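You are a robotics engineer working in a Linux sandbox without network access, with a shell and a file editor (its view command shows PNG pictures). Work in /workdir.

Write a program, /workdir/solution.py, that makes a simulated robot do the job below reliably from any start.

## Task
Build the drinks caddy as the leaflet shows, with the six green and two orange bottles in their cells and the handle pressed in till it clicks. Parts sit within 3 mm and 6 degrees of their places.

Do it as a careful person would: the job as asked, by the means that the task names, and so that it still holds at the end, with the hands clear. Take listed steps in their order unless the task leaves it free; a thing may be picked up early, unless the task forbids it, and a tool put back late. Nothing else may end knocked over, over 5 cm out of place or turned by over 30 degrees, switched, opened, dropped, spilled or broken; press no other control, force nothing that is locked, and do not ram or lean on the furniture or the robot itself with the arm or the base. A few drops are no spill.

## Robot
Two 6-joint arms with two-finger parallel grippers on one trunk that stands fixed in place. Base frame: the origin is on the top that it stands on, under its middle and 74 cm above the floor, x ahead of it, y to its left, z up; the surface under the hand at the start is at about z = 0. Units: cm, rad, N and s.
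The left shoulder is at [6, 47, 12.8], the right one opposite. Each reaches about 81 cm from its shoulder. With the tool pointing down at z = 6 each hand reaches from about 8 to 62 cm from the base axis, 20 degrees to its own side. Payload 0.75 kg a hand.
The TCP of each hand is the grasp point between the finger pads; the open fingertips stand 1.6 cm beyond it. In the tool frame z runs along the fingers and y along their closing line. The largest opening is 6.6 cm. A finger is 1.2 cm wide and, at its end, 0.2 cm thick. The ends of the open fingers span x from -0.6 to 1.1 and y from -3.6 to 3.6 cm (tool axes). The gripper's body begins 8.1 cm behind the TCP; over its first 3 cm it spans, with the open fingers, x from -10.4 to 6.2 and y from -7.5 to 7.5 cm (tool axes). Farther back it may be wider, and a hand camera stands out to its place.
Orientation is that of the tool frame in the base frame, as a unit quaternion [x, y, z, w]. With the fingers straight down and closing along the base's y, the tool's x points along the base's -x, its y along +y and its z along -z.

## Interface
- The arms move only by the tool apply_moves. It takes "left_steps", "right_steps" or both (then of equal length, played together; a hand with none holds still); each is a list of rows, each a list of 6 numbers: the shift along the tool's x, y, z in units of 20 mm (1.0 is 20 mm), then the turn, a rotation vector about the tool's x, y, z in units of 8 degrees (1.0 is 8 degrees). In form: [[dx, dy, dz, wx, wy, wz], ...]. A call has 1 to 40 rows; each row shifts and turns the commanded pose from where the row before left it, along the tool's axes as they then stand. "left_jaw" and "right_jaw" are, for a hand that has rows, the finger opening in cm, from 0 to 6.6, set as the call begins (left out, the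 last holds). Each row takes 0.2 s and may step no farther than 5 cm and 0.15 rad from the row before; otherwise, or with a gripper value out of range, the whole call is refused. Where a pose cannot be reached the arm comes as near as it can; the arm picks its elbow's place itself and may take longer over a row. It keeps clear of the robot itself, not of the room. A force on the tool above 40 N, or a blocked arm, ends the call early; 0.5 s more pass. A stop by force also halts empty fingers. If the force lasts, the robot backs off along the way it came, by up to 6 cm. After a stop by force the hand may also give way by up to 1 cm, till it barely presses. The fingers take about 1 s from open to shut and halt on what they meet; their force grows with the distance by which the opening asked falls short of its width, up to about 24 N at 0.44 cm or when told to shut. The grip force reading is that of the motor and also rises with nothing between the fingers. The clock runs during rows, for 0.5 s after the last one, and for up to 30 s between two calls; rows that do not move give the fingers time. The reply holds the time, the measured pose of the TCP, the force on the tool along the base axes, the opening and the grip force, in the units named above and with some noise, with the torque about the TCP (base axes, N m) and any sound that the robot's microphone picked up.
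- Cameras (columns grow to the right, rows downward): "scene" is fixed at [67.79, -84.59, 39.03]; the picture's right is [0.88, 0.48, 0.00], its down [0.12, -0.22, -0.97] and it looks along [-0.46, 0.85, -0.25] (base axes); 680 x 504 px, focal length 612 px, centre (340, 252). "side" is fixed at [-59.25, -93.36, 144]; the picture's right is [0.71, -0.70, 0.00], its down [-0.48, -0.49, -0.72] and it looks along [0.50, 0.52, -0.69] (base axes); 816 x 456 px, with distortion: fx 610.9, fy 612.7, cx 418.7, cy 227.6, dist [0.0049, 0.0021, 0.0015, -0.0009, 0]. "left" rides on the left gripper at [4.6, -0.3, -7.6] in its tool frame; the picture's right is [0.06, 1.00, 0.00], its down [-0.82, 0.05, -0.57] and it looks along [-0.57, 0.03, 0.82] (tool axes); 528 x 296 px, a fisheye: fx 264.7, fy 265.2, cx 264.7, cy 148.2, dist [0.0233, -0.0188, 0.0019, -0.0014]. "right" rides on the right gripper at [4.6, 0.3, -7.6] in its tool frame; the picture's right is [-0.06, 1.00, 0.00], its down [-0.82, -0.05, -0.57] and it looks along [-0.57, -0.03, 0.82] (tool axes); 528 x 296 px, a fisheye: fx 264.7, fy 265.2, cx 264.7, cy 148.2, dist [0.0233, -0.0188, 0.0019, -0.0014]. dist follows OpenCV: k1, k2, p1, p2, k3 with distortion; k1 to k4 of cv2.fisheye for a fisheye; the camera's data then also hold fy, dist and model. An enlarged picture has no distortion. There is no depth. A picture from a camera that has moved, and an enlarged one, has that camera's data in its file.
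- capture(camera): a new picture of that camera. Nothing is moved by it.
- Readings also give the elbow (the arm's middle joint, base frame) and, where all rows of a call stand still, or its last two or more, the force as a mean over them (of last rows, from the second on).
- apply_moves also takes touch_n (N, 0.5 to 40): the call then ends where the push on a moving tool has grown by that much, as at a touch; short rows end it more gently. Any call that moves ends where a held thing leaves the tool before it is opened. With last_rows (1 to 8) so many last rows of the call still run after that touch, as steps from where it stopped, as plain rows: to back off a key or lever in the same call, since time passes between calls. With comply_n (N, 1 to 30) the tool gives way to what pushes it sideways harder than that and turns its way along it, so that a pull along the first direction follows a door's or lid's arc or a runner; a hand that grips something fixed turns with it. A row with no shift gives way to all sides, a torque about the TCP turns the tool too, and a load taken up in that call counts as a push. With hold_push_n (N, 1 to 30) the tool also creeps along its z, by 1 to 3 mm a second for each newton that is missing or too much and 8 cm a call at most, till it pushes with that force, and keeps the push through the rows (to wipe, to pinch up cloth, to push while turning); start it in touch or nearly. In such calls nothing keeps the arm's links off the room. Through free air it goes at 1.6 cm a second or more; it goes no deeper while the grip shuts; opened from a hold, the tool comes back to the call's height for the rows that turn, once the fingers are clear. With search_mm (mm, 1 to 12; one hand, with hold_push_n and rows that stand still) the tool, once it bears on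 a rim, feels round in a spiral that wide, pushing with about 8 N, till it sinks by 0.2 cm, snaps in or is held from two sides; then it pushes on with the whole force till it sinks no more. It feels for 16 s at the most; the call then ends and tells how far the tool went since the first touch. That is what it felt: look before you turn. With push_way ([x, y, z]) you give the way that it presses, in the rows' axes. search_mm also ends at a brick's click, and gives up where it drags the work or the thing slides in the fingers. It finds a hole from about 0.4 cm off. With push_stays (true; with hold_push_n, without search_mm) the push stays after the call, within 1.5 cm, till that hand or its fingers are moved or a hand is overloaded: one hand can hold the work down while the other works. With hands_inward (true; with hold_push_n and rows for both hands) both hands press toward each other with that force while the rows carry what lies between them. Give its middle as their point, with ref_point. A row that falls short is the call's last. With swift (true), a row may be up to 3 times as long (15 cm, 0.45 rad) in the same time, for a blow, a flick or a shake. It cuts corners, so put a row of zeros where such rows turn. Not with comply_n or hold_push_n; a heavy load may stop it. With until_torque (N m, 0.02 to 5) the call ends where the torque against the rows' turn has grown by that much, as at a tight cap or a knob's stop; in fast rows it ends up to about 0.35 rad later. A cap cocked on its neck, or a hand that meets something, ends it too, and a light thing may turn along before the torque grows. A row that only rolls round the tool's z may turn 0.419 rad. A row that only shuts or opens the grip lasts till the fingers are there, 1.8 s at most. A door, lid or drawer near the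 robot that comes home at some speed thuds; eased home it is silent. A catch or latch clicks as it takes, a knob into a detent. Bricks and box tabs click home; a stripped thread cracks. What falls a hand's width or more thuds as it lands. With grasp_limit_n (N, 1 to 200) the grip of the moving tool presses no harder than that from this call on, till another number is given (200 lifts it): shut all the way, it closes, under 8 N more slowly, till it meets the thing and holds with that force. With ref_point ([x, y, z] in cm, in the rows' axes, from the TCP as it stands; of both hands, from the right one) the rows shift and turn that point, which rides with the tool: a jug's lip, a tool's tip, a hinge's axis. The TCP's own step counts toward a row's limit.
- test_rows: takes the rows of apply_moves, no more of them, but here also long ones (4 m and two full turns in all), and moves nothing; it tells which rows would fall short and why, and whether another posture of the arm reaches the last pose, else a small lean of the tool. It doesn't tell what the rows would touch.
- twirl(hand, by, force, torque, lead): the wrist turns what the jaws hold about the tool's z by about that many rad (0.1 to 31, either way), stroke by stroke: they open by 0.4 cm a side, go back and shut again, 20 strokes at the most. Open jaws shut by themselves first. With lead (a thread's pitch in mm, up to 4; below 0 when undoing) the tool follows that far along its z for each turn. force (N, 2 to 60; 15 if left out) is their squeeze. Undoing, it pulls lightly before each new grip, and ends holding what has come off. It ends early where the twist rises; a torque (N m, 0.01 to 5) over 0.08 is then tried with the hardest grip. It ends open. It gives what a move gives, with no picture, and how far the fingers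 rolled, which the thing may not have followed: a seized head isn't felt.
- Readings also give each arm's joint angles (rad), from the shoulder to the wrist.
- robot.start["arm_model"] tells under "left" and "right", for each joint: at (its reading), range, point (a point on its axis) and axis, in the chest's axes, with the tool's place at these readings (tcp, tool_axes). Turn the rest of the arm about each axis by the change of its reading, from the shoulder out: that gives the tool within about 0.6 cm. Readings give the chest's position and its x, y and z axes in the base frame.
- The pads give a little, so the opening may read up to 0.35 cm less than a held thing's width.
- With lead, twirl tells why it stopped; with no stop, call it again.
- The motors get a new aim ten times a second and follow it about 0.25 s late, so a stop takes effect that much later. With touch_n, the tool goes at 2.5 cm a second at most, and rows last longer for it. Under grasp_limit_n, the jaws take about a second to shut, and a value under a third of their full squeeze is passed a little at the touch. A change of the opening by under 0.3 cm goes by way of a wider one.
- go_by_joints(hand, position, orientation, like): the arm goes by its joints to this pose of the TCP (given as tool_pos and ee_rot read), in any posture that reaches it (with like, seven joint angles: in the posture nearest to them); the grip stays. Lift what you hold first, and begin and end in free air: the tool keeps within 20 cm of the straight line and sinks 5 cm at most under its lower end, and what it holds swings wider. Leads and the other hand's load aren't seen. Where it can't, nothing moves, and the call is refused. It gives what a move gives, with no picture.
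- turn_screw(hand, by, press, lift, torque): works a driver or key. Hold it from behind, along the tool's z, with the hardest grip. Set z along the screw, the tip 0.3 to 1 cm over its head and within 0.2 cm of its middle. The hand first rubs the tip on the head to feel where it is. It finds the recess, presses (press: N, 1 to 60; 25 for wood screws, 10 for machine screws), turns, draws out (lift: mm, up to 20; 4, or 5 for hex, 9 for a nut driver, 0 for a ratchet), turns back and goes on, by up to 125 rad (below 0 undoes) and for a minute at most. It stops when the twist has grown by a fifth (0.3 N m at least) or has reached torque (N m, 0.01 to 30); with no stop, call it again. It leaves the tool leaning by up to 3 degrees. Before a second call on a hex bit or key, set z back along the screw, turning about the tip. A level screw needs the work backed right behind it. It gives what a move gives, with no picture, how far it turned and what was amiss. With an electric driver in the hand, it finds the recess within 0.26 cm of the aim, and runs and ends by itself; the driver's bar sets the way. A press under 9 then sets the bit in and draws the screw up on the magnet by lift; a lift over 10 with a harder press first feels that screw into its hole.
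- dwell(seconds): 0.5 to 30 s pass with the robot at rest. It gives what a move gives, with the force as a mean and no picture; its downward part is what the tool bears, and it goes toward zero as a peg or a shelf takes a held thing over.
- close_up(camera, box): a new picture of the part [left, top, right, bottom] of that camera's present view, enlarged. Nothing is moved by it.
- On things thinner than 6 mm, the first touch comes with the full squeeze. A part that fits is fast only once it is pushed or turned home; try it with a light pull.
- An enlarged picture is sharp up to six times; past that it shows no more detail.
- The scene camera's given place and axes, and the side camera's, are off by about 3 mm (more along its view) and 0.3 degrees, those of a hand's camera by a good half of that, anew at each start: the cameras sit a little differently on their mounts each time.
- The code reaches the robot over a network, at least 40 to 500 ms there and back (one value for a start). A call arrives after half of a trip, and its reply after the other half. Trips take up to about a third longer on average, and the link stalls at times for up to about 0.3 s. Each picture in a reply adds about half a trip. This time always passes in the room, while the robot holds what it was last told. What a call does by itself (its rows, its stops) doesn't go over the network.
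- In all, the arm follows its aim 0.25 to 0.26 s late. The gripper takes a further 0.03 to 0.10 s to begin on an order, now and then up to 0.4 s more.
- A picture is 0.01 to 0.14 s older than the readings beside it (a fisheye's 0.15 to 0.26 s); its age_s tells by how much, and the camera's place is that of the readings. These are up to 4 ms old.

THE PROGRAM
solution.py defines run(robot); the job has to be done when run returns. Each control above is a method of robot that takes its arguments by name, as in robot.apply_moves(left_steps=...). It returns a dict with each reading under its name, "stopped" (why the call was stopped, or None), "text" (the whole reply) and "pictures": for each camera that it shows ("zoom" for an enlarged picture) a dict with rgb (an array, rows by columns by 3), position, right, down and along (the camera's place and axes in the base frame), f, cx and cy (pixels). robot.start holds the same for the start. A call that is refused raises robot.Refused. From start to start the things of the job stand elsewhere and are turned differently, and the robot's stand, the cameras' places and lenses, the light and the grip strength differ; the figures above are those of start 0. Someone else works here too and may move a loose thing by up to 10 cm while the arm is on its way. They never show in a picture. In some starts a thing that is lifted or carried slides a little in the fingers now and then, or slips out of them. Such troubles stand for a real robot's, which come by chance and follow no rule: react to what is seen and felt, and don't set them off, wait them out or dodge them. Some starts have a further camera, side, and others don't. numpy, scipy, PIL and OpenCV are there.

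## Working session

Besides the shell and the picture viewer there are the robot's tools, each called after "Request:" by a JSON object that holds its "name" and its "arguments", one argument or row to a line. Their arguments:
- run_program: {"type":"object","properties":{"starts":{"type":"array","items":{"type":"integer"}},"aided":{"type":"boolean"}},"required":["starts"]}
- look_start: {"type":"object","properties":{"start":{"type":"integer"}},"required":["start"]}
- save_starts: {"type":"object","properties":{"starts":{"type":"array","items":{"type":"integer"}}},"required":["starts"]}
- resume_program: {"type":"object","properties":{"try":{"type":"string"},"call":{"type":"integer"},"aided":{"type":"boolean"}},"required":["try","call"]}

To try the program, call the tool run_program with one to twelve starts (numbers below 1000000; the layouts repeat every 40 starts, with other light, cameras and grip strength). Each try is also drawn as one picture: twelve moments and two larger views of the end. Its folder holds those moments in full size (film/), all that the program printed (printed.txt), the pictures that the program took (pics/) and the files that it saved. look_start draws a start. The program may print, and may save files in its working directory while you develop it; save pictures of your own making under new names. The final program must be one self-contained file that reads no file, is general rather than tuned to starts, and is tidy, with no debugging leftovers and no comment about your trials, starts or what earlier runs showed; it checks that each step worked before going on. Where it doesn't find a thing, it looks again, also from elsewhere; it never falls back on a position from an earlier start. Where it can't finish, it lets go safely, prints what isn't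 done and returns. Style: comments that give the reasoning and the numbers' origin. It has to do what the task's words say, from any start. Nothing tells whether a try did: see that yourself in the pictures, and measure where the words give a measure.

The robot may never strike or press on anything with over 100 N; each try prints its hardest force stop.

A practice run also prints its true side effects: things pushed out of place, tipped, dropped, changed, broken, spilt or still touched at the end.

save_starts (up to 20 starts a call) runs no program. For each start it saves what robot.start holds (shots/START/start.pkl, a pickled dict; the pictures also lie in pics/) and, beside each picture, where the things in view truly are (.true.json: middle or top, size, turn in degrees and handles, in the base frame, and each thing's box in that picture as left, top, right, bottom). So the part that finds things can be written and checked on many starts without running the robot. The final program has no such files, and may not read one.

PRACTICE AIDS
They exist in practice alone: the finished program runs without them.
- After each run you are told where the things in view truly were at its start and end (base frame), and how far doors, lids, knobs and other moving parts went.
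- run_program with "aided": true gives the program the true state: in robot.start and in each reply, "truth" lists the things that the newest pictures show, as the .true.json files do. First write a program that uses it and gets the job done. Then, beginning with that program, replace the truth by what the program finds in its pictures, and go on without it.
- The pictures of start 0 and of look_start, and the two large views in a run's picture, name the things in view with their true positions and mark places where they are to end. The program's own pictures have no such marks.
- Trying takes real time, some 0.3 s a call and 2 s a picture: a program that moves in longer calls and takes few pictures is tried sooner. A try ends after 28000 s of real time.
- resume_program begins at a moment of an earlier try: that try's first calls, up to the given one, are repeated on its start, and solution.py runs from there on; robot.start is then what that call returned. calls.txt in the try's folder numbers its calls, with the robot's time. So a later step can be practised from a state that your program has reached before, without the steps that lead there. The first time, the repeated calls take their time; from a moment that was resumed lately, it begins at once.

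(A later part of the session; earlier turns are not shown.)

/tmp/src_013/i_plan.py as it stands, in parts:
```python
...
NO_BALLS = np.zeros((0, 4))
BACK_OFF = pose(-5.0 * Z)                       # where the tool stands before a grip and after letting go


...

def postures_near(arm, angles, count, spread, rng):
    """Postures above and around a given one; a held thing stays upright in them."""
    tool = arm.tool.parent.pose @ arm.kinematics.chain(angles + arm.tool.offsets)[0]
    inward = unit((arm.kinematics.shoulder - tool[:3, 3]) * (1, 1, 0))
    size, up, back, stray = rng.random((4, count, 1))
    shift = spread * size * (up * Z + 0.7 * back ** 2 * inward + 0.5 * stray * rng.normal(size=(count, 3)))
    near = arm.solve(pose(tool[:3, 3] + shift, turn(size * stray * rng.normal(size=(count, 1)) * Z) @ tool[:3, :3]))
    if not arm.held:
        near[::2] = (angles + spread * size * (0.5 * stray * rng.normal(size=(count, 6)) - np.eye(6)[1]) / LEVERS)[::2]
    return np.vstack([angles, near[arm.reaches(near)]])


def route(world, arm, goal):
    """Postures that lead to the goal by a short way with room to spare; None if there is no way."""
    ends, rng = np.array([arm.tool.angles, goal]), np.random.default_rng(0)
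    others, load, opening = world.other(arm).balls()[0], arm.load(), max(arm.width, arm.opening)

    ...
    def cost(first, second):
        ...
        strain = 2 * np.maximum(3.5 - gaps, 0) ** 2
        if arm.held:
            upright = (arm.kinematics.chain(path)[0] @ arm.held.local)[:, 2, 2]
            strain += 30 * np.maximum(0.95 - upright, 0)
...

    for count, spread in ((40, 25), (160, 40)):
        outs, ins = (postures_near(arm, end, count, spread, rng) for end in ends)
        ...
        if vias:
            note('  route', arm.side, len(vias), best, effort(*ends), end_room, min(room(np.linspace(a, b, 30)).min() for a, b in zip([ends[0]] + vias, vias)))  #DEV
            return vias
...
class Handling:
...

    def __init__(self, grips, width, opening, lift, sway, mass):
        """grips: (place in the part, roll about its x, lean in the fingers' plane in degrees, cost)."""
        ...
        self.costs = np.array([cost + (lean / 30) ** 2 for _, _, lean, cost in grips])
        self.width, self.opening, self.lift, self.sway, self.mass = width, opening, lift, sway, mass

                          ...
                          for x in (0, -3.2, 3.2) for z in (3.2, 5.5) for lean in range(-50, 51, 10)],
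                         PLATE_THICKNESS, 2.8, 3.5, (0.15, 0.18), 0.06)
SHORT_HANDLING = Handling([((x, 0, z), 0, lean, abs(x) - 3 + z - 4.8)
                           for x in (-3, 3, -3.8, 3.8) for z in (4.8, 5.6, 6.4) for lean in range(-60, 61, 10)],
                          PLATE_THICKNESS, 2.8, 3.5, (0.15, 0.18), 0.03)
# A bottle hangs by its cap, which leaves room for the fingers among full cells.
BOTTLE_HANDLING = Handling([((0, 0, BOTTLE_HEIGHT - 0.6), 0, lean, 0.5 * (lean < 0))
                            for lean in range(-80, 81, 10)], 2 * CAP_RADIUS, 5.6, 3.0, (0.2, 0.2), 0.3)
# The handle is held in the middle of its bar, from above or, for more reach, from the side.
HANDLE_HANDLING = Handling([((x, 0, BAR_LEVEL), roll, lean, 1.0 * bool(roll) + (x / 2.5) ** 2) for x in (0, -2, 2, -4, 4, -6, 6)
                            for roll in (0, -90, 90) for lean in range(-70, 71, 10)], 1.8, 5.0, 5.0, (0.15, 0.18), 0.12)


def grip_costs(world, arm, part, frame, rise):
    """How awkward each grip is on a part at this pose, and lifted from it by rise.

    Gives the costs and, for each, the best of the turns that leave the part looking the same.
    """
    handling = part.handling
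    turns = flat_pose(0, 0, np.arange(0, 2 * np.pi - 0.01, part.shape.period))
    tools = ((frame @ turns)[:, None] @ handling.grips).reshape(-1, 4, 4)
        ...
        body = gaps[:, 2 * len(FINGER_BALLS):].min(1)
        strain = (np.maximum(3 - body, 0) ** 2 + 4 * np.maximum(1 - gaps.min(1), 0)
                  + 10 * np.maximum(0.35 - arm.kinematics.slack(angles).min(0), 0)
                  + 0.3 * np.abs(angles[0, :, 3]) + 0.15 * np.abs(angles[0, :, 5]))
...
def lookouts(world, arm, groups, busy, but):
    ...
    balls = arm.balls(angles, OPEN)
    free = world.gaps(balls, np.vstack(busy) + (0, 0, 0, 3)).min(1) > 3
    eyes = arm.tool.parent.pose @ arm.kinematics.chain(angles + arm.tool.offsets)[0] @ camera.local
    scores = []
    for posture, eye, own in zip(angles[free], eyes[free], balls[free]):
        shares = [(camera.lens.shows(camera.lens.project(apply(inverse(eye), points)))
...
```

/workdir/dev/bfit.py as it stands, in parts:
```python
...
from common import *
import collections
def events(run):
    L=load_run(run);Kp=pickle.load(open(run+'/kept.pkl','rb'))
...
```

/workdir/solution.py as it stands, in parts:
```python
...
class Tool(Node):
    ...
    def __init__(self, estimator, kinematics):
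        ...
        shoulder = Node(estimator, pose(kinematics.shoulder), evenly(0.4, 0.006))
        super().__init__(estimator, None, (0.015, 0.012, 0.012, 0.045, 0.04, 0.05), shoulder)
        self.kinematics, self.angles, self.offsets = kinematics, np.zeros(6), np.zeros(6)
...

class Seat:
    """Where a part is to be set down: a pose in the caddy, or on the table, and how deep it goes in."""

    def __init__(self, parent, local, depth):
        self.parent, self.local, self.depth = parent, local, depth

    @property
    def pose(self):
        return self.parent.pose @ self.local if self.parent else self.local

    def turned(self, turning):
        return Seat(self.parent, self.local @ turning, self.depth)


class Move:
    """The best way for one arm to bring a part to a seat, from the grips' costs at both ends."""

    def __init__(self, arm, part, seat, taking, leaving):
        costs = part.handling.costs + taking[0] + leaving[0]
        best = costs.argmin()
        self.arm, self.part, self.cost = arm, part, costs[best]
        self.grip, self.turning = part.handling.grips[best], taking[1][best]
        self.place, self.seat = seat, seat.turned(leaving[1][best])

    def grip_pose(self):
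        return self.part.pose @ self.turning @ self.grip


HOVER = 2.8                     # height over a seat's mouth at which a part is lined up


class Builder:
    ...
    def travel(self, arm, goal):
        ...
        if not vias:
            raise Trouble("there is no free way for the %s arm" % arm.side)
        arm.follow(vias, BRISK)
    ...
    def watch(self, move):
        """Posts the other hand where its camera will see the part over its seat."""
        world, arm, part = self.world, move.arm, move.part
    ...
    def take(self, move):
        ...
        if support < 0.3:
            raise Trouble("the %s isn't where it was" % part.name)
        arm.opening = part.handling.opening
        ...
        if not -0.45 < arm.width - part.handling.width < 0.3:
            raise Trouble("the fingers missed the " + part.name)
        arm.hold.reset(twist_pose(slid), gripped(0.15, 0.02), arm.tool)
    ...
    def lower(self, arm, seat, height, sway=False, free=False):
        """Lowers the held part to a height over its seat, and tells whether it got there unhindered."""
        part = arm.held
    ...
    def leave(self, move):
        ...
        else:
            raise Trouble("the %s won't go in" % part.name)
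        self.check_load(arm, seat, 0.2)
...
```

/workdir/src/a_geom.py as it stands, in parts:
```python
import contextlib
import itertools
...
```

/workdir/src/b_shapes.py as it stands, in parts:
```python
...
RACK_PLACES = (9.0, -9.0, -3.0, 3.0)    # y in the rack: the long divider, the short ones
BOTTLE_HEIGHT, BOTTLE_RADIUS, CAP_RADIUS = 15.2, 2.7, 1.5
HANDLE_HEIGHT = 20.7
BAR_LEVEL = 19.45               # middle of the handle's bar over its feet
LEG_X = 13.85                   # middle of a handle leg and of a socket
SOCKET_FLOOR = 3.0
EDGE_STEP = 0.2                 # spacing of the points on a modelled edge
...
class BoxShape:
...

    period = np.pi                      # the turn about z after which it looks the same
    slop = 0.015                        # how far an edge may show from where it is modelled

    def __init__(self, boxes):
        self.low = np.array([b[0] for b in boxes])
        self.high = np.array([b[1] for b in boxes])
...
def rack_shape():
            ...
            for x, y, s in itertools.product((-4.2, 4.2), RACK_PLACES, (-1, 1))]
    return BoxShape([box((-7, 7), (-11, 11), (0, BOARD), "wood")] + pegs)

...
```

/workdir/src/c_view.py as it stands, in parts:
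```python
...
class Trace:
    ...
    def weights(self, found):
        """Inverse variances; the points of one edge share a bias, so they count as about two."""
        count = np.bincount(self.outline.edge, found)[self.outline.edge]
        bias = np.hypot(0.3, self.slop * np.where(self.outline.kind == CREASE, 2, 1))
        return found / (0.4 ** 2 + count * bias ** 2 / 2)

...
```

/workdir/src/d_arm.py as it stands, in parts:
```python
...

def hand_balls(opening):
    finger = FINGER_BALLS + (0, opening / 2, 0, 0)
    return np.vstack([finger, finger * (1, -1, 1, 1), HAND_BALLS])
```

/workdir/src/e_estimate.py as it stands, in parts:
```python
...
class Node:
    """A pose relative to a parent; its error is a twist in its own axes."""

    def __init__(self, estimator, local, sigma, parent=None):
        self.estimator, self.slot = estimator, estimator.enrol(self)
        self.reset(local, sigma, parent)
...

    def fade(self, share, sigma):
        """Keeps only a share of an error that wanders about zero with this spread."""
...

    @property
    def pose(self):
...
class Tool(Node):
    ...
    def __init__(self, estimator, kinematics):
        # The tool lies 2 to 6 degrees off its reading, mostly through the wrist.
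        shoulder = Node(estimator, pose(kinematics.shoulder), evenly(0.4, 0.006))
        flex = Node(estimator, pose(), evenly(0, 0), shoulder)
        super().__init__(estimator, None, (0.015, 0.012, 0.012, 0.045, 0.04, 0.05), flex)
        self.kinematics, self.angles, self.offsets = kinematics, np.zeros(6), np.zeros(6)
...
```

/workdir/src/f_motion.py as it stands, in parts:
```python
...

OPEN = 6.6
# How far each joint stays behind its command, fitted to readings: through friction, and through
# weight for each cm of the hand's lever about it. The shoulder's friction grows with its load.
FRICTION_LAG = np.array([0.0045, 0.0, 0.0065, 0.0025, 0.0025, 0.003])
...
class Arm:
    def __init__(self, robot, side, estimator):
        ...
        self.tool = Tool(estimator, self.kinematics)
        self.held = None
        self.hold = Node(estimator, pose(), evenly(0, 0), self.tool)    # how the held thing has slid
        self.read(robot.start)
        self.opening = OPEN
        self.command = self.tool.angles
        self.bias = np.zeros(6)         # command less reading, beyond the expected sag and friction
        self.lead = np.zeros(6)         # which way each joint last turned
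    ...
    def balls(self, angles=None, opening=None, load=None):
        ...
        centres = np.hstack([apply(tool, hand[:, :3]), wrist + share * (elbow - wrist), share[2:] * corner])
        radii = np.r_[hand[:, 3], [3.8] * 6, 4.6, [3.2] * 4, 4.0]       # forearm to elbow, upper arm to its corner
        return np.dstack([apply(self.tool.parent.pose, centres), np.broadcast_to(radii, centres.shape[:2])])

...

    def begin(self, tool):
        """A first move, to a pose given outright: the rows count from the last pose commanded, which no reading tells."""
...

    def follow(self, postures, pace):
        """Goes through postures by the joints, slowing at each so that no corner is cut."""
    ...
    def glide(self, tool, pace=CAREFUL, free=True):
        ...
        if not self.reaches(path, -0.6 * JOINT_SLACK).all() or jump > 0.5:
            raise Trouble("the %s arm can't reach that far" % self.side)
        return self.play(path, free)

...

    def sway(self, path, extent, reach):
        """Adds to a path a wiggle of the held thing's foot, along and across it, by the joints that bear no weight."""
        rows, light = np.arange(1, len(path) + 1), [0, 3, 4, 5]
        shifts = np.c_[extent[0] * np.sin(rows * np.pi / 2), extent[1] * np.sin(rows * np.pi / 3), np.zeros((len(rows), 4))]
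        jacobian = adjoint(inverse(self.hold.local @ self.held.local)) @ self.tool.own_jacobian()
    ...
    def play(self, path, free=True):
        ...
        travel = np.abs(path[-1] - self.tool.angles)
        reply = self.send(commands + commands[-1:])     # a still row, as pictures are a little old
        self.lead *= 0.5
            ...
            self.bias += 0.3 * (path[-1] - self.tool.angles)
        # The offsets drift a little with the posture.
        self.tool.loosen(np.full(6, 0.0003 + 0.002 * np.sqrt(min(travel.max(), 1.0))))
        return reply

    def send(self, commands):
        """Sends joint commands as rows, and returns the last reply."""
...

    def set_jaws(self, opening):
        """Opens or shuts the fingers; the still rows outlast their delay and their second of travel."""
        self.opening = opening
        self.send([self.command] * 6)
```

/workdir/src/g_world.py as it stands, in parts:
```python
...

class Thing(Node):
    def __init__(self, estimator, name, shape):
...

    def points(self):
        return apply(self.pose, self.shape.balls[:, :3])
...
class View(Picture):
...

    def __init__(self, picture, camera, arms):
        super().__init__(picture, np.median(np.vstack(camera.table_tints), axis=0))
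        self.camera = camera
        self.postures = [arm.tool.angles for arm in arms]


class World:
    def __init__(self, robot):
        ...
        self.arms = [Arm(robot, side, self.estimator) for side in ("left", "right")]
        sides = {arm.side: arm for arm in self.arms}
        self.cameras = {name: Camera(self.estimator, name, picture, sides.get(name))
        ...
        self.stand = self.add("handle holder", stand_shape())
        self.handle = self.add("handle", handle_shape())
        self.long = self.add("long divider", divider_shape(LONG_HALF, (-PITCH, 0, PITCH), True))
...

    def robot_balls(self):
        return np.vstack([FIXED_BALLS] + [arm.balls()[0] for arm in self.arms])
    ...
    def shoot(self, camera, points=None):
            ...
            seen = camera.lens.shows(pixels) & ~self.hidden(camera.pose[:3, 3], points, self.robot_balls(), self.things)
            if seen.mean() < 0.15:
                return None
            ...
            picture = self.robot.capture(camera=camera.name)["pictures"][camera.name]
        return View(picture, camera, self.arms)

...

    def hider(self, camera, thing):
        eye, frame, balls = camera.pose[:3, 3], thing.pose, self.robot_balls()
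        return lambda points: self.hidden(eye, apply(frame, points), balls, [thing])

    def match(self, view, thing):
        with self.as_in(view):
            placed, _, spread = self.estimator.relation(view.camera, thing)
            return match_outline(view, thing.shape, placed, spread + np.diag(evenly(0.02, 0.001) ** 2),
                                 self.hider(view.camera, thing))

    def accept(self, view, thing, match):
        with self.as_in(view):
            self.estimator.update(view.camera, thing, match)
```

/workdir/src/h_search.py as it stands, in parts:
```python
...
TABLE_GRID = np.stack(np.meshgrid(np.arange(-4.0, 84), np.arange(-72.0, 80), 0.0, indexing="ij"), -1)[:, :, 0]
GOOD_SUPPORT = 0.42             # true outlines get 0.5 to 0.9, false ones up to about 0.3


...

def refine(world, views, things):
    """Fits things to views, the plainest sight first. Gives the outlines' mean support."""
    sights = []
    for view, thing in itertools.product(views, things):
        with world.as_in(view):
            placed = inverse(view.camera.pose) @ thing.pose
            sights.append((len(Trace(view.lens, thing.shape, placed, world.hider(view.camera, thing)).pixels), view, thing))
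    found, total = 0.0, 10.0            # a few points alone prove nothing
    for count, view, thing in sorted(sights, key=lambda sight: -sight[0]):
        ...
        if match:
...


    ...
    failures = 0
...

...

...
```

```bash
cd /workdir && export OMP_NUM_THREADS=1 && cat > /tmp/e.py <<'EOF'
import sys;sys.path.insert(0,'dev')
from ed import *
sub('c_','''so they count as about two."""''','''so together they count as less than one."""''')
sub('c_','return found / (0.4 ** 2 + count * bias ** 2 / 2)','return found / (0.7 ** 2 + 2 * count * bias ** 2)')
sub('e_','evenly(0.4, 0.006)','evenly(0.25, 0.005)')
EOF
python3 /tmp/e.py;  sh dev/rp.sh "013_start0 013_start1" verbose=1 a0=.0002 a1=.0004 fs=0 fa=0;  sh dev/rp.sh "013_start0 013_start1" verbose=0 a0=.00005 a1=.0003 fs=0.02 fa=0.0007 f0=1
```

```text
== 013_start0
37 l l 0.70 [-0.34 -0.12 -0.07] own 0.77 [-0.    0.    0.03] sh [ 0.19  0.29  0.07 -0.12  0.11  0.11] off [ 0.97 -0.16  0.08 -2.7   1.67  4.56]
75 l s 0.79 [-0.01  0.01  0.01] own 0.78 [ 0.01 -0.05 -0.07] sh [ 0.15  0.29  0.13 -0.17  0.07  0.11] off [ 0.98 -0.03  0.01 -2.61  1.76  4.61]
112 l s 0.72 [ 0.03 -0.05 -0.  ] own 0.78 [-0.02 -0.03 -0.05] sh [ 0.17  0.31  0.14 -0.18  0.06  0.11] off [ 0.98 -0.09 -0.06 -2.65  1.93  4.57]
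149 l s 0.71 [ 0.13 -0.05 -0.02] own 0.77 [-0.01 -0.08  0.13] sh [ 0.19  0.32  0.15 -0.21  0.07  0.11] off [ 0.93 -0.05 -0.06 -2.63  1.82  4.54]
187 r g 0.62 [0.02 0.03 0.  ] own 0.00 [0. 0. 0.] sh [-0.07 -0.19  0.22  0.1  -0.19 -0.06] off [-0.53  0.18  0.13  2.4  -0.13 -2.93]
225 r g 0.63 [-0.04 -0.02  0.01] own 0.00 [0. 0. 0.] sh [-0.08 -0.18  0.22  0.1  -0.18 -0.06] off [-0.48  0.15  0.08  2.43 -0.14 -2.67]
262 r g 0.66 [0.03 0.02 0.02] own 0.00 [0. 0. 0.] sh [-0.09 -0.18  0.24  0.09 -0.18 -0.06] off [-0.48  0.16  0.12  2.37 -0.12 -2.96]
306 l g 0.58 [-0.04 -0.05 -0.  ] own 0.48 [-0.03 -0.13 -0.18] sh [ 0.21  0.32  0.1  -0.16  0.15  0.11] off [ 0.96 -0.22  0.05 -2.64  1.81  4.45]
343 l g 0.73 [-0.01  0.    0.  ] own 0.00 [0. 0. 0.] sh [ 0.2   0.33  0.11 -0.16  0.14  0.11] off [ 0.98 -0.19  0.07 -2.62  1.77  4.44]
384 l g 0.66 [ 0.03 -0.06  0.01] own 0.53 [ 0.   -0.06 -0.07] sh [ 0.21  0.32  0.1  -0.17  0.14  0.11] off [ 0.96 -0.1   0.03 -2.74  1.66  4.49]
426 r o 0.52 [ 0.02 -0.   -0.02] own 0.54 [ 0.08  0.06 -0.1 ] sh [-0.11 -0.18  0.2   0.1  -0.18 -0.06] off [-0.51  0.25  0.05  2.39 -0.09 -2.87]
470 r o 0.51 [-0.01  0.01 -0.01] own 0.00 [0. 0. 0.] sh [-0.11 -0.19  0.19  0.11 -0.18 -0.06] off [-0.47  0.35 -0.02  2.44 -0.16 -2.81]
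513 l h 0.64 [ 0.01 -0.    0.02] own 0.41 [ 0.06 -0.31  0.07] sh [ 0.21  0.32  0.09 -0.17  0.17  0.1 ] off [ 0.94 -0.25  0.06 -2.65  1.74  4.52]
('before', False) 5 sup 0.71 min 0.64 [0.16 0.06 0.03] [0.03 0.14 0.08]
('before', True) 8 sup 0.61 min 0.51 [0.03 0.03 0.01] [0.03 0.05 0.08]
('load1', False) 5 sup 0.69 min 0.59 [0.03 0.02 0.05] [0.03 0.34 0.2 ]
('load1', True) 8 sup 0.61 min 0.54 [0.04 0.02 0.02] [0.29 0.3  0.1 ]
('load2', False) 5 sup 0.70 min 0.61 [0.01 0.01 0.01] [0.02 0.03 0.03]
('load2', True) 8 sup 0.61 min 0.53 [0.02 0.01 0.01] [0.07 0.06 0.03]
('load3', False) 5 sup 0.68 min 0.59 [0.02 0.01 0.01] [0.1  0.04 0.03]
('load3', True) 8 sup 0.58 min 0.50 [0.02 0.02 0.02] [0.12 0.09 0.03]
('load4', False) 5 sup 0.68 min 0.58 [0.02 0.01 0.01] [0.15 0.05 0.04]
('load4', True) 8 sup 0.56 min 0.49 [0.02 0.02 0.02] [0.38 0.21 0.03]
== 013_start1
35 l l 0.66 [ 0.14  0.01 -0.02] own 0.72 [-0.01 -0.22 -0.01] sh [ 0.1   0.19 -0.03 -0.27 -0.41  0.09] off [ 0.77  0.69  0.05 -2.08  0.91  2.43]
71 l s 0.59 [ 0.11 -0.15 -0.02] own 0.72 [ 0.   -0.14  0.05] sh [ 0.15  0.23 -0.08 -0.31 -0.43  0.08] off [ 0.62  0.66 -0.01 -2.02  0.95  2.34]
107 l s 0.63 [ 0.04 -0.05  0.  ] own 0.68 [ 0.   -0.02  0.04] sh [ 0.14  0.21 -0.06 -0.3  -0.44  0.07] off [ 0.57  0.64  0.   -1.98  0.96  2.22]
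149 l s 0.69 [-0.16 -0.02 -0.01] own 0.77 [-0.   -0.14 -0.03] sh [ 0.13  0.2   0.02 -0.27 -0.43  0.07] off [ 0.48  0.63  0.13 -1.96  1.    2.18]
185 r g 0.52 [-0.01  0.03  0.01] own 0.00 [0. 0. 0.] sh [ 0.07  0.11 -0.03 -0.2   0.13  0.07] off [ 0.67  0.08 -0.37 -2.43  1.58 -0.76]
224 r g 0.60 [ 0.04 -0.04 -0.06] own 0.58 [ 0.1   0.04 -0.11] sh [ 0.06  0.11 -0.03 -0.19  0.14  0.07] off [ 0.58  0.15 -0.36 -2.48  1.58 -0.81]
259 r g 0.67 [-0.04  0.   -0.01] own 0.00 [0. 0. 0.] sh [ 0.07  0.12 -0.05 -0.17  0.12  0.07] off [ 0.63  0.15 -0.36 -2.46  1.49 -0.81]
297 r g 0.62 [ 0.05 -0.03 -0.07] own 0.52 [ 0.08  0.02 -0.12] sh [ 0.06  0.11 -0.04 -0.17  0.14  0.07] off [ 0.56  0.15 -0.32 -2.37  1.45 -0.9 ]
336 r g 0.53 [ 0.05 -0.02 -0.06] own 0.49 [ 0.03 -0.04 -0.04] sh [ 0.07  0.11 -0.05 -0.17  0.13  0.07] off [ 0.58  0.04 -0.15 -2.37  1.4  -0.89]
375 l g 0.58 [-0.01 -0.01 -0.  ] own 0.00 [0. 0. 0.] sh [ 0.14  0.19  0.16 -0.17 -0.38  0.07] off [ 0.49  0.59  0.07 -1.98  0.96  2.2 ]
416 r o 0.43 [-0.02 -0.01 -0.01] own 0.39 [ 0.08  0.1  -0.16] sh [ 0.07  0.11 -0.06 -0.19  0.13  0.07] off [ 0.62 -0.04 -0.17 -2.36  1.46 -1.02]
456 r o 0.40 [ 0.01 -0.02  0.02] own 0.31 [0. 0. 0.] sh [ 0.07  0.11 -0.06 -0.21  0.13  0.07] off [ 0.59 -0.07 -0.25 -2.42  1.46 -0.91]
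498 r h 0.48 [0.02 0.   0.02] own 0.39 [0. 0. 0.] sh [ 0.07  0.11 -0.06 -0.2   0.12  0.07] off [ 0.59 -0.06 -0.17 -2.34  1.43 -0.88]
('before', False) 5 sup 0.61 min 0.48 [0.11 0.07 0.02] [0.   0.13 0.03]
('before', True) 8 sup 0.55 min 0.40 [0.03 0.02 0.04] [0.05 0.04 0.08]
('load1', False) 5 sup 0.67 min 0.55 [0.04 0.07 0.03] [0.03 0.04 0.05]
('load1', True) 8 sup 0.60 min 0.44 [0.03 0.03 0.02] [0.13 0.14 0.23]
('load2', False) 5 sup 0.69 min 0.56 [0.02 0.01 0.02] [0.02 0.03 0.03]
('load2', True) 8 sup 0.58 min 0.46 [0.02 0.02 0.01] [0.06 0.03 0.02]
('load3', False) 5 sup 0.70 min 0.57 [0.02 0.02 0.02] [0.04 0.02 0.02]
('load3', True) 8 sup 0.56 min 0.50 [0.03 0.02 0.03] [0.1  0.08 0.12]
('load4', False) 5 sup 0.64 min 0.55 [0.03 0.01 0.01] [0.15 0.04 0.03]
('load4', True) 8 sup 0.52 min 0.46 [0.03 0.02 0.03] [0.28 0.17 0.03]
== 013_start0
('before', False) 5 sup 0.71 min 0.64 [0.16 0.07 0.04] [0.03 0.14 0.08]
('before', True) 8 sup 0.62 min 0.52 [0.02 0.03 0.01] [0.02 0.05 0.06]
('load1', False) 5 sup 0.69 min 0.59 [0.03 0.02 0.05] [0.05 0.33 0.21]
('load1', True) 8 sup 0.62 min 0.54 [0.02 0.02 0.02] [0.29 0.31 0.1 ]
('load2', False) 5 sup 0.70 min 0.61 [0.01 0.02 0.01] [0.02 0.02 0.02]
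('load2', True) 8 sup 0.61 min 0.54 [0.02 0.02 0.02] [0.07 0.05 0.03]
('load3', False) 5 sup 0.68 min 0.59 [0.02 0.02 0.01] [0.1  0.03 0.03]
('load3', True) 8 sup 0.58 min 0.50 [0.02 0.02 0.02] [0.11 0.08 0.03]
('load4', False) 5 sup 0.68 min 0.58 [0.01 0.01 0.01] [0.15 0.05 0.04]
('load4', True) 8 sup 0.56 min 0.49 [0.02 0.02 0.02] [0.39 0.21 0.03]
== 013_start1
('before', False) 5 sup 0.61 min 0.48 [0.11 0.06 0.02] [0.01 0.11 0.03]
('before', True) 8 sup 0.54 min 0.40 [0.03 0.03 0.04] [0.04 0.04 0.08]
('load1', False) 5 sup 0.67 min 0.55 [0.04 0.05 0.03] [0.02 0.04 0.07]
('load1', True) 8 sup 0.60 min 0.43 [0.02 0.02 0.02] [0.11 0.14 0.22]
('load2', False) 5 sup 0.69 min 0.55 [0.02 0.02 0.03] [0.01 0.03 0.02]
('load2', True) 8 sup 0.59 min 0.47 [0.01 0.02 0.01] [0.06 0.05 0.03]
('load3', False) 5 sup 0.70 min 0.57 [0.02 0.02 0.02] [0.04 0.02 0.02]
('load3', True) 8 sup 0.56 min 0.49 [0.02 0.03 0.02] [0.1  0.07 0.13]
('load4', False) 5 sup 0.64 min 0.55 [0.03 0.01 0.02] [0.15 0.04 0.03]
('load4', True) 8 sup 0.51 min 0.46 [0.03 0.02 0.02] [0.27 0.16 0.05]
```

```bash
cd /workdir; python3 - <<'EOF'
import pickle,re
seen={}
for d in ('014_start6','015_start6'):
    L=pickle.load(open(f'runs/{d}/log.pkl','rb'))
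    for n,a,r in L:
        if n=='test_rows': seen.setdefault(re.sub(r'[-\d.]+','#',r['text']),(len(list(a.values())[0]),r['text']))
for v in list(seen.values())[:8]: print(v)
L=pickle.load(open('runs/013_start6/log.pkl','rb'));print([l for l in L[-1][2]['text'].split('\n') if not l.startswith(('left_','right_','chest'))],L[-1][2]['stopped'])
EOF
grep -h -B3 -A8 snap runs/013_start[01]/notes.txt | grep -v track | cut -c1-170; tail -n 45 solution.py | head -32
```

```text
(38, "left hand would fall short: row 32, 33, 34, 35, 36, 37, 38 (row 32: the arm would meet the robot's body; short by 1.2 cm and 0.0 rad; no clear posture reaches the last pose from here)")
(38, "right hand would fall short: row 31, 32, 33, 34, 35, 36, 37, 38 (row 31: the arm would meet the robot's body; short by 0.4 cm and 0.0 rad; no clear posture reaches the last pose from here)")
(38, "left hand would fall short: row 27, 28, 29, 30, 31, 32, 33, 34, 35, 36, 37, 38 (row 27: the arm can't take that pose from this posture; short by 0.6 cm and 0.0 rad; no clear posture reaches the last pose from here)")
(38, 'right hand would fall short: row 34, 35, 36, 37, 38 (row 34: joint 5 at its end (1 is at the shoulder); short by 0.6 cm and 0.0 rad; another posture of the arm reaches the last pose)')
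(38, "left hand would fall short: row 38 (row 38: the arm would meet the robot's body; short by 0.9 cm and 0.0 rad; no clear posture reaches the last pose from here; it does with the tool turned by [0.227, -0.14, 0.0] rad about the base axes)")
(38, "right hand would fall short: row 36, 37, 38 (row 36: the arm would meet the robot's body; short by 0.5 cm and 0.0 rad; no clear posture reaches the last pose from here)")
(38, "left hand would fall short: row 26, 27, 28, 29, 30, 31, 32, 33, 34, 35, 36, 37, 38 (row 26: the arm would meet the robot's body; short by 0.6 cm and 0.0 rad; no clear posture reaches the last pose from here)")
(38, "right hand would fall short: row 24, 25, 26, 27, 28, 29, 30, 31, 32, 33, 34, 35, 36, 37, 38 (row 24: the arm would meet the robot's body; short by 0.7 cm and 0.0 rad; no clear posture reaches the last pose from here)")
['t: 248.3', "left hand out of reach, approached as far as the arm can: row 1 (row 1: the arm would meet the robot's body; short by 0.3 cm and 0.0 rad)", "left joints allow a turn about the tool's z of: [1.571, -4.363]"] None
[536]   lower 1.80 [-0.02  0.02  1.91  0.07 -0.09  0.19] [0.5 0.  1.5] []
[537]   lower 0.80 [-0.01  0.04  0.98  0.11 -0.12  0.11] [ 0.4 -0.4  1.8] []
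[538]   lower -0.20 [ 0.29  0.02  0.27  0.07 -0.66  0.2 ] [ 1.4 -0.9  5.1] []
[539]   lower -0.60 [ 0.44  0.14  0.15 -0.02 -1.19  0.38] [0.  1.3 9.7] ['heard: snap']
[543]   miss [ 0.03  0.09  0.15 -0.06 -0.11  0.08] hold [-0.19  0.01 -0.28 -1.64 -0.61  2.34]
[545]   route left 2 61.48 46.64 [1.65 5.  ] 1.65
[546]   route right 1 95.91 95.91 [4.36 5.  ] 4.36
--
[520]   miss [-0.05  0.01  2.97 -0.   -0.05 -0.01] hold [ 0.05 -0.01  0.19 -0.15 -0.09  0.41]
[521]   lower 1.80 [0.02 0.09 1.72 0.28 0.03 0.13] [0.1 0.3 1.9] []
[522]   lower 0.80 [ 0.03  0.1   0.85  0.22 -0.03 -0.07] [4.2 5.4 0.6] []
[523]   lower -0.20 [ 0.15  0.04  0.21  0.12 -0.38 -0.1 ] [-0.2 -5.   6.2] ['heard: snap']
[524]   lower -0.60 [ 0.31  0.02  0.2   0.07 -0.85 -0.17] [-1.  -5.3 11. ] []
[528]   miss [ 0.01  0.02  0.13  0.22  0.05 -0.01] hold [ 0.06 -0.01  0.2  -0.38  0.77  0.4 ]
[530]   route left 2 128.61 92.47 [4.36 5.  ] 2.52
[531]   route right 2 73.54 64.24 [1.63 5.  ] 1.63
def note(*a):
    with np.printoptions(precision=2,suppress=True,linewidth=200):
        _notes.append('[%d] '%(len(_robot.log)-1 if _robot else 0)+' '.join('%.2f'%x if isinstance(x,(float,np.floating)) else str(x) for x in a))
def keep(*a): _kept.append((len(_robot.log)-1 if _robot else 0,)+a)
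class Logged:
    """Development only: records every call and reply."""
    def __init__(s,robot):
        s._r=robot;s.start=robot.start;s.Refused=robot.Refused;s.log=[('start',{},s._slim(robot.start))]
    def _slim(s,r):
        r=dict(r);r['pictures']={k:{a:b for a,b in v.items() if a!='rgb'} for k,v in r.get('pictures',{}).items()};return r
    def __getattr__(s,n):
        def f(**k):
            r=getattr(s._r,n)(**k);s.log.append((n,k,s._slim(r)));return r
        return f
    def save(s):
        _pickle.dump(s.log,open('log.pkl','wb'));_pickle.dump(_kept,open('kept.pkl','wb'));open('notes.txt','w').write('\n'.join(_notes)+'\n')

def run(robot):
    b=Builder(robot);w=b.world;rng=np.random.default_rng(1)
    for arm in w.arms:
        arm.begin(shifted(arm.tool.pose,6*Z));arm.follow([b.survey_postures(arm)[2]],BRISK)
    w.arms[1].set_jaws(2.8)
    for n in range(500):
        arm=w.arms[n%2];K=arm.kinematics
        for _ in range(500):
            a=rng.uniform(-1,1);goal=np.r_[0,0,rng.uniform(4,24)-12.8]+7*np.array([np.cos(a),np.sin(a),0])
            axes=pointing(rng.uniform(-3.2,3.2),rng.uniform(-35,35)*DEG)
            first=pose(goal+13*np.array([np.cos(a),np.sin(a),0]),axes)
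            T=np.array([blend(first,pose(goal,axes),s) for s in np.linspace(0,1,33)]);q=K.solve(T)
            if (K.slack(q[:20])>.05).all(): break
        else: continue
        Q=np.vstack([np.linspace(arm.command,q[0],8)[:-1],q]);T=K.chain(Q)[0]
```

```bash
cd /workdir && export OMP_NUM_THREADS=1 && cat > /tmp/e.py <<'EOF'
import sys;sys.path.insert(0,'dev')
from ed import *
sub('a_','import contextlib','import collections\nimport contextlib')
sub('b_','15.2, 2.7, 1.5\n','15.2, 2.7, 1.52\n')
sub('b_','SOCKET_FLOOR = 3.0','SOCKET_FLOOR = 3.1')
sub('b_','''    period = np.pi                      # the turn about z after which it looks the same
''','')
sub('b_','''    def __init__(self, boxes):
''','''    def __init__(self, boxes, period=np.pi):
        self.period = period            # the turn about z after which it looks the same
''')
sub('b_','"wood")] + pegs)','"wood")] + pegs, 2 * np.pi)')
# estimator
between('e_','    def fade(','    @property','')
sub('e_','''        flex = Node(estimator, pose(), evenly(0, 0), shoulder)
''','');sub('e_','0.05), flex)','0.05), shoulder)')
sub('e_','''its error is a twist in its own axes."""
''','''its error is a twist in its own axes."""

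    known = True
''')
# arm
sub('f_','''        self.held = None
''','''        self.other = self.held = None
''')
sub('f_','''        self.command = self.tool.angles
        self.bias''','''        self.command, self.anchored = self.tool.angles, False
        self.clicked = False
        self.bias''')
between('f_','    def begin(','    def follow(','''    def anchor(self):
        """A small move to a pose given outright: rows count from the last pose commanded, which no reading tells."""
        inward = unit((self.kinematics.shoulder - self.tool.pose[:3, 3]) * (1, 1, 0))
        angles = self.solve(shifted(self.tool.pose, 0.5 * (Z + inward)))
        given = shifted(self.kinematics.chain(angles)[0], self.kinematics.shoulder)
        with contextlib.suppress(self.robot.Refused):
            self.take_in(self.robot.go_by_joints(hand=self.side, position=given[:3, 3].tolist(),
                                                 orientation=Rotation.from_matrix(given[:3, :3]).as_quat().tolist(),
                                                 like=np.insert(angles * self.kinematics.signs, 2, 0).tolist()))
            self.command, self.anchored, self.bias = angles, True, np.zeros(6)

''')
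sub('f_','''        # The offsets drift a little with the posture.
        self.tool.loosen(np.full(6, 0.0003 + 0.002 * np.sqrt(min(travel.max(), 1.0))))''','''        # The offsets change a little with the posture.
        self.tool.loosen(np.full(6, 0.0001 + 0.0004 * np.sqrt(min(travel.max(), 1.0))))''')
between('f_','    def send(','    def set_jaws(','''    def rows(self, commands):
        """Joint commands as the robot takes them: steps of the tool, in units of 2 cm and 8 degrees."""
        tools = self.kinematics.chain(np.vstack([self.command, commands]))[0]
        return {self.side + "_steps": [(twist_of(step) / evenly(2.0, 8 * DEG)).tolist()
                                       for step in inverse(tools[:-1]) @ tools[1:]]}

    def guarded(self, tool):
        """Whether the robot would stop short of this pose to keep clear of itself."""
        path = np.vstack([np.linspace(self.command, self.solve(tool @ BACK_OFF), 12), self.solve(tool)])
        text = self.robot.test_rows(**self.rows(path))["text"]
        note('  guard?', text)  #DEV
        return "robot's body" in text and "%d (" % len(path) in text

    def send(self, commands):
        for first in range(0, len(commands), 40):
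            batch = commands[first:first + 40]
            self.take_in(self.robot.apply_moves(**self.rows(batch), **{self.side + "_jaw": self.opening}))
            self.command = batch[-1]

    def take_in(self, reply):
        self.read(reply)
        self.other.read(reply)          # an arm at rest creeps on toward its command
        self.clicked |= "snap" in reply["text"] or "click" in reply["text"]
        if "heard" in reply["text"]: note('  HEARD', [k for k in reply if "heard" in k])  #DEV
        if reply["stopped"] or "out of reach" in reply["text"]:
            # The robot now counts its rows from about where the tool has got to.
            self.command, self.anchored = self.tool.angles, False
            note('STOP', [l for l in reply['text'].split('\\n') if not l.startswith(('left_', 'right_', 'chest'))], self.force, self.width)  #DEV
            raise Trouble("the %s arm stopped: %s" % (self.side, reply["stopped"] or "out of reach"))

''')
sub('f_','        reply = self.send(commands + commands[-1:])     #','        self.send(commands + commands[-1:])             #')
sub('f_','''1.0))))
        return reply
''','''1.0))))
''')
sub('f_','        return self.play(path, free)','        self.play(path, free)')
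sub('f_','''        self.send([self.command] * 6)
''','''        self.send([self.command] * 6)

    def grips(self, part):
        """Whether the opening is that of the part, which the pads make seem up to 0.35 narrower."""
        return -0.45 < self.width - part.handling.width < 0.3
''')
sub('f_','''OPEN = 6.6
''','''OPEN = 6.6
BACK_OFF = pose(-6.5 * Z)       # where the tool stands before a grip and after letting go
''')
sub('i_','''BACK_OFF = pose(-5.0 * Z)                       # where the tool stands before a grip and after letting go
''','''HOVER = 2.8                                     # height over a seat's mouth at which a part is lined up
OVERHEAD = FLOOR + BOTTLE_HEIGHT + 1.7          # a level that clears every bottle
''')
# world
between('g_','class Thing(Node):','    def points(self):','''class Seat:
    """A place for a part: a pose in a holder, or on the table, and how deep the part goes in there."""

    def __init__(self, holder, local, depth):
        self.holder, self.local, self.depth = holder, local, depth

    @property
    def pose(self):
        return self.holder.pose @ self.local if self.holder else self.local


class Thing(Node):
    def __init__(self, estimator, name, shape, handling):
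        super().__init__(estimator, pose(), evenly(0, 0))
        self.name, self.shape, self.handling = name, shape, handling
        self.placed, self.seat = False, None

    @property
    def known(self):
        return self.placed and (not self.parent or self.parent.known)

    def put(self, local, sigma, parent=None):
        self.reset(local, sigma, parent)
        self.placed, self.seat = True, None

    def put_in(self, seat, turning=pose()):
        self.put(seat.local @ turning, (0.15, 0.08, 0.03, 0.02, 0.004, 0.008), seat.holder)    # the play in a slot
        self.seat = seat

''')
sub('g_','''        sides = {arm''','''        self.arms[0].other, self.arms[1].other = self.arms[::-1]
        sides = {arm''')
between('g_','        self.handle = self.add(','    def robot_balls','''        self.handle = self.add("handle", handle_shape(), HANDLE_HANDLING)
        self.long = self.add("long divider", divider_shape(LONG_HALF, (-PITCH, 0, PITCH), True), LONG_HANDLING)
        self.shorts = [self.add("short divider", divider_shape(SHORT_HALF, (0,), False), SHORT_HANDLING) for _ in range(3)]
        self.greens = [self.add("green bottle", BottleShape("green"), BOTTLE_HANDLING) for _ in range(6)]
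        self.oranges = [self.add("orange bottle", BottleShape("orange"), BOTTLE_HANDLING) for _ in range(2)]
        self.leaflet = self.add("leaflet", leaflet_shape())
        self.handle.put_in(Seat(self.stand, pose(BOARD * Z), 3.2))
        for plate, y in zip([self.long] + self.shorts, RACK_PLACES):
            plate.put_in(Seat(self.rack, pose((0, y, BOARD)), 1.8))

    def add(self, name, shape, handling=None):
        self.things.append(Thing(self.estimator, name, shape, handling))
        return self.things[-1]

    def known(self, but=()):
        return [thing for thing in self.things if thing.known and thing not in but]

    def missing(self):
        return [thing for thing in self.things if not thing.known and thing is not self.leaflet]

    def contents(self, holder):
        return [thing for thing in self.things if holder and thing.parent is holder and thing.placed]

''')
sub('g_','if seen.mean() < 0.15:','if not seen.any():')
between('g_','    def hider(','    def accept(','''    def hider(self, camera, thing):
        eye, frame, balls = camera.pose[:3, 3], thing.pose, self.robot_balls()
        return lambda points: self.hidden(eye, apply(frame, points), balls, [thing])

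    def sight(self, view, thing):
        """How many points of a thing's outline a view should show."""
        with self.as_in(view):
            placed = inverse(view.camera.pose) @ thing.pose
            return len(Trace(view.lens, thing.shape, placed, self.hider(view.camera, thing)).pixels)

    def match(self, view, thing):
        with self.as_in(view):
            placed, _, spread = self.estimator.relation(view.camera, thing)
            return match_outline(view, thing.shape, placed, spread + np.diag(evenly(0.02, 0.001) ** 2),
                                 self.hider(view.camera, thing))

''')
# search
between('h_','def refine(','def find_leaflet(','''def refine(world, views, things):
    """Fits things to views, the plainest sight first. Gives the outlines' mean support."""
    sights = [(world.sight(view, thing), view, thing) for view in views for thing in things]
    found, total = 0.0, 10.0            # a few points alone prove nothing
    for count, view, thing in sorted(sights, key=lambda sight: -sight[0]):
        match = world.match(view, thing) if count >= FEWEST_POINTS else None
        if match:
            found, total = found + match.support * match.count, total + match.count
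            keep('match', view.camera.name, thing.name, match.support, match.count)  #DEV
            if match.support > GOOD_SUPPORT:
                world.accept(view, thing, match)
    return found / total


def find(world, views, missing):
    """Finds things of one kind that stand on the table, with what they hold."""
    shape, contents = missing[0].shape, world.contents(missing[0])
    points = np.vstack([shape.balls[:, :3]] + [apply(part.local, part.shape.balls[:, :3])
                                               for part in contents if part.shape.colour == shape.colour])
    # Of the turns that look the same, a thing that was seen before keeps the nearest.
    yaws = yaw_of(missing[0].pose) + np.arange(-shape.period / 2, shape.period / 2, 6 * DEG)
    places = likely_places(world, views, shape.colour, points, np.ones(len(points)), yaws)
    failures = 0
    while missing and failures < 6:
        place = next(places, None)
        if place is None:
            break
        if any(thing.overlaps(apply(place, points)) for thing in world.known([world.leaflet])):
            continue
        before = world.estimator.snapshot()
        missing[0].put(place, standing(1.2, 5 * DEG))
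        support = refine(world, views, missing[:1] + contents)
        note('  found?', missing[0].name, support, missing[0].pose[:3, 3], yaw_of(missing[0].pose) / DEG)  #DEV
        if support > FAIR_SUPPORT:
            missing.pop(0)
        else:
            world.estimator.restore(before)
            failures += 1


''')
between('h_','    in_stand = ','    if not world.leaflet.known','''    for things in ([world.caddy], [world.stand], [world.rack], world.greens, world.oranges):
        if not all(thing.placed for thing in things):
            find(world, views, [thing for thing in things if not thing.placed])
''')
sub('h_','''GOOD_SUPPORT = 0.42             # true outlines get 0.5 to 0.9, false ones up to about 0.3
''','''# Support is the share of an outline that lies on edges: 0.45 to 0.9 for true ones, up to about 0.3 for false ones.
GOOD_SUPPORT, FAIR_SUPPORT = 0.4, 0.33
FEWEST_POINTS = 20
''')
sub('h_','''    before, best, after = world.estimator.snapshot(), -1.0, None
''','''    before = after = world.estimator.snapshot()
    best = -1.0
''')
sub('h_','''        if support > best + 0.06:
            best, after = support, world.estimator.snapshot()
    world.estimator.restore(after)
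    return best
''','''        if support > max(best + 0.06, FAIR_SUPPORT):
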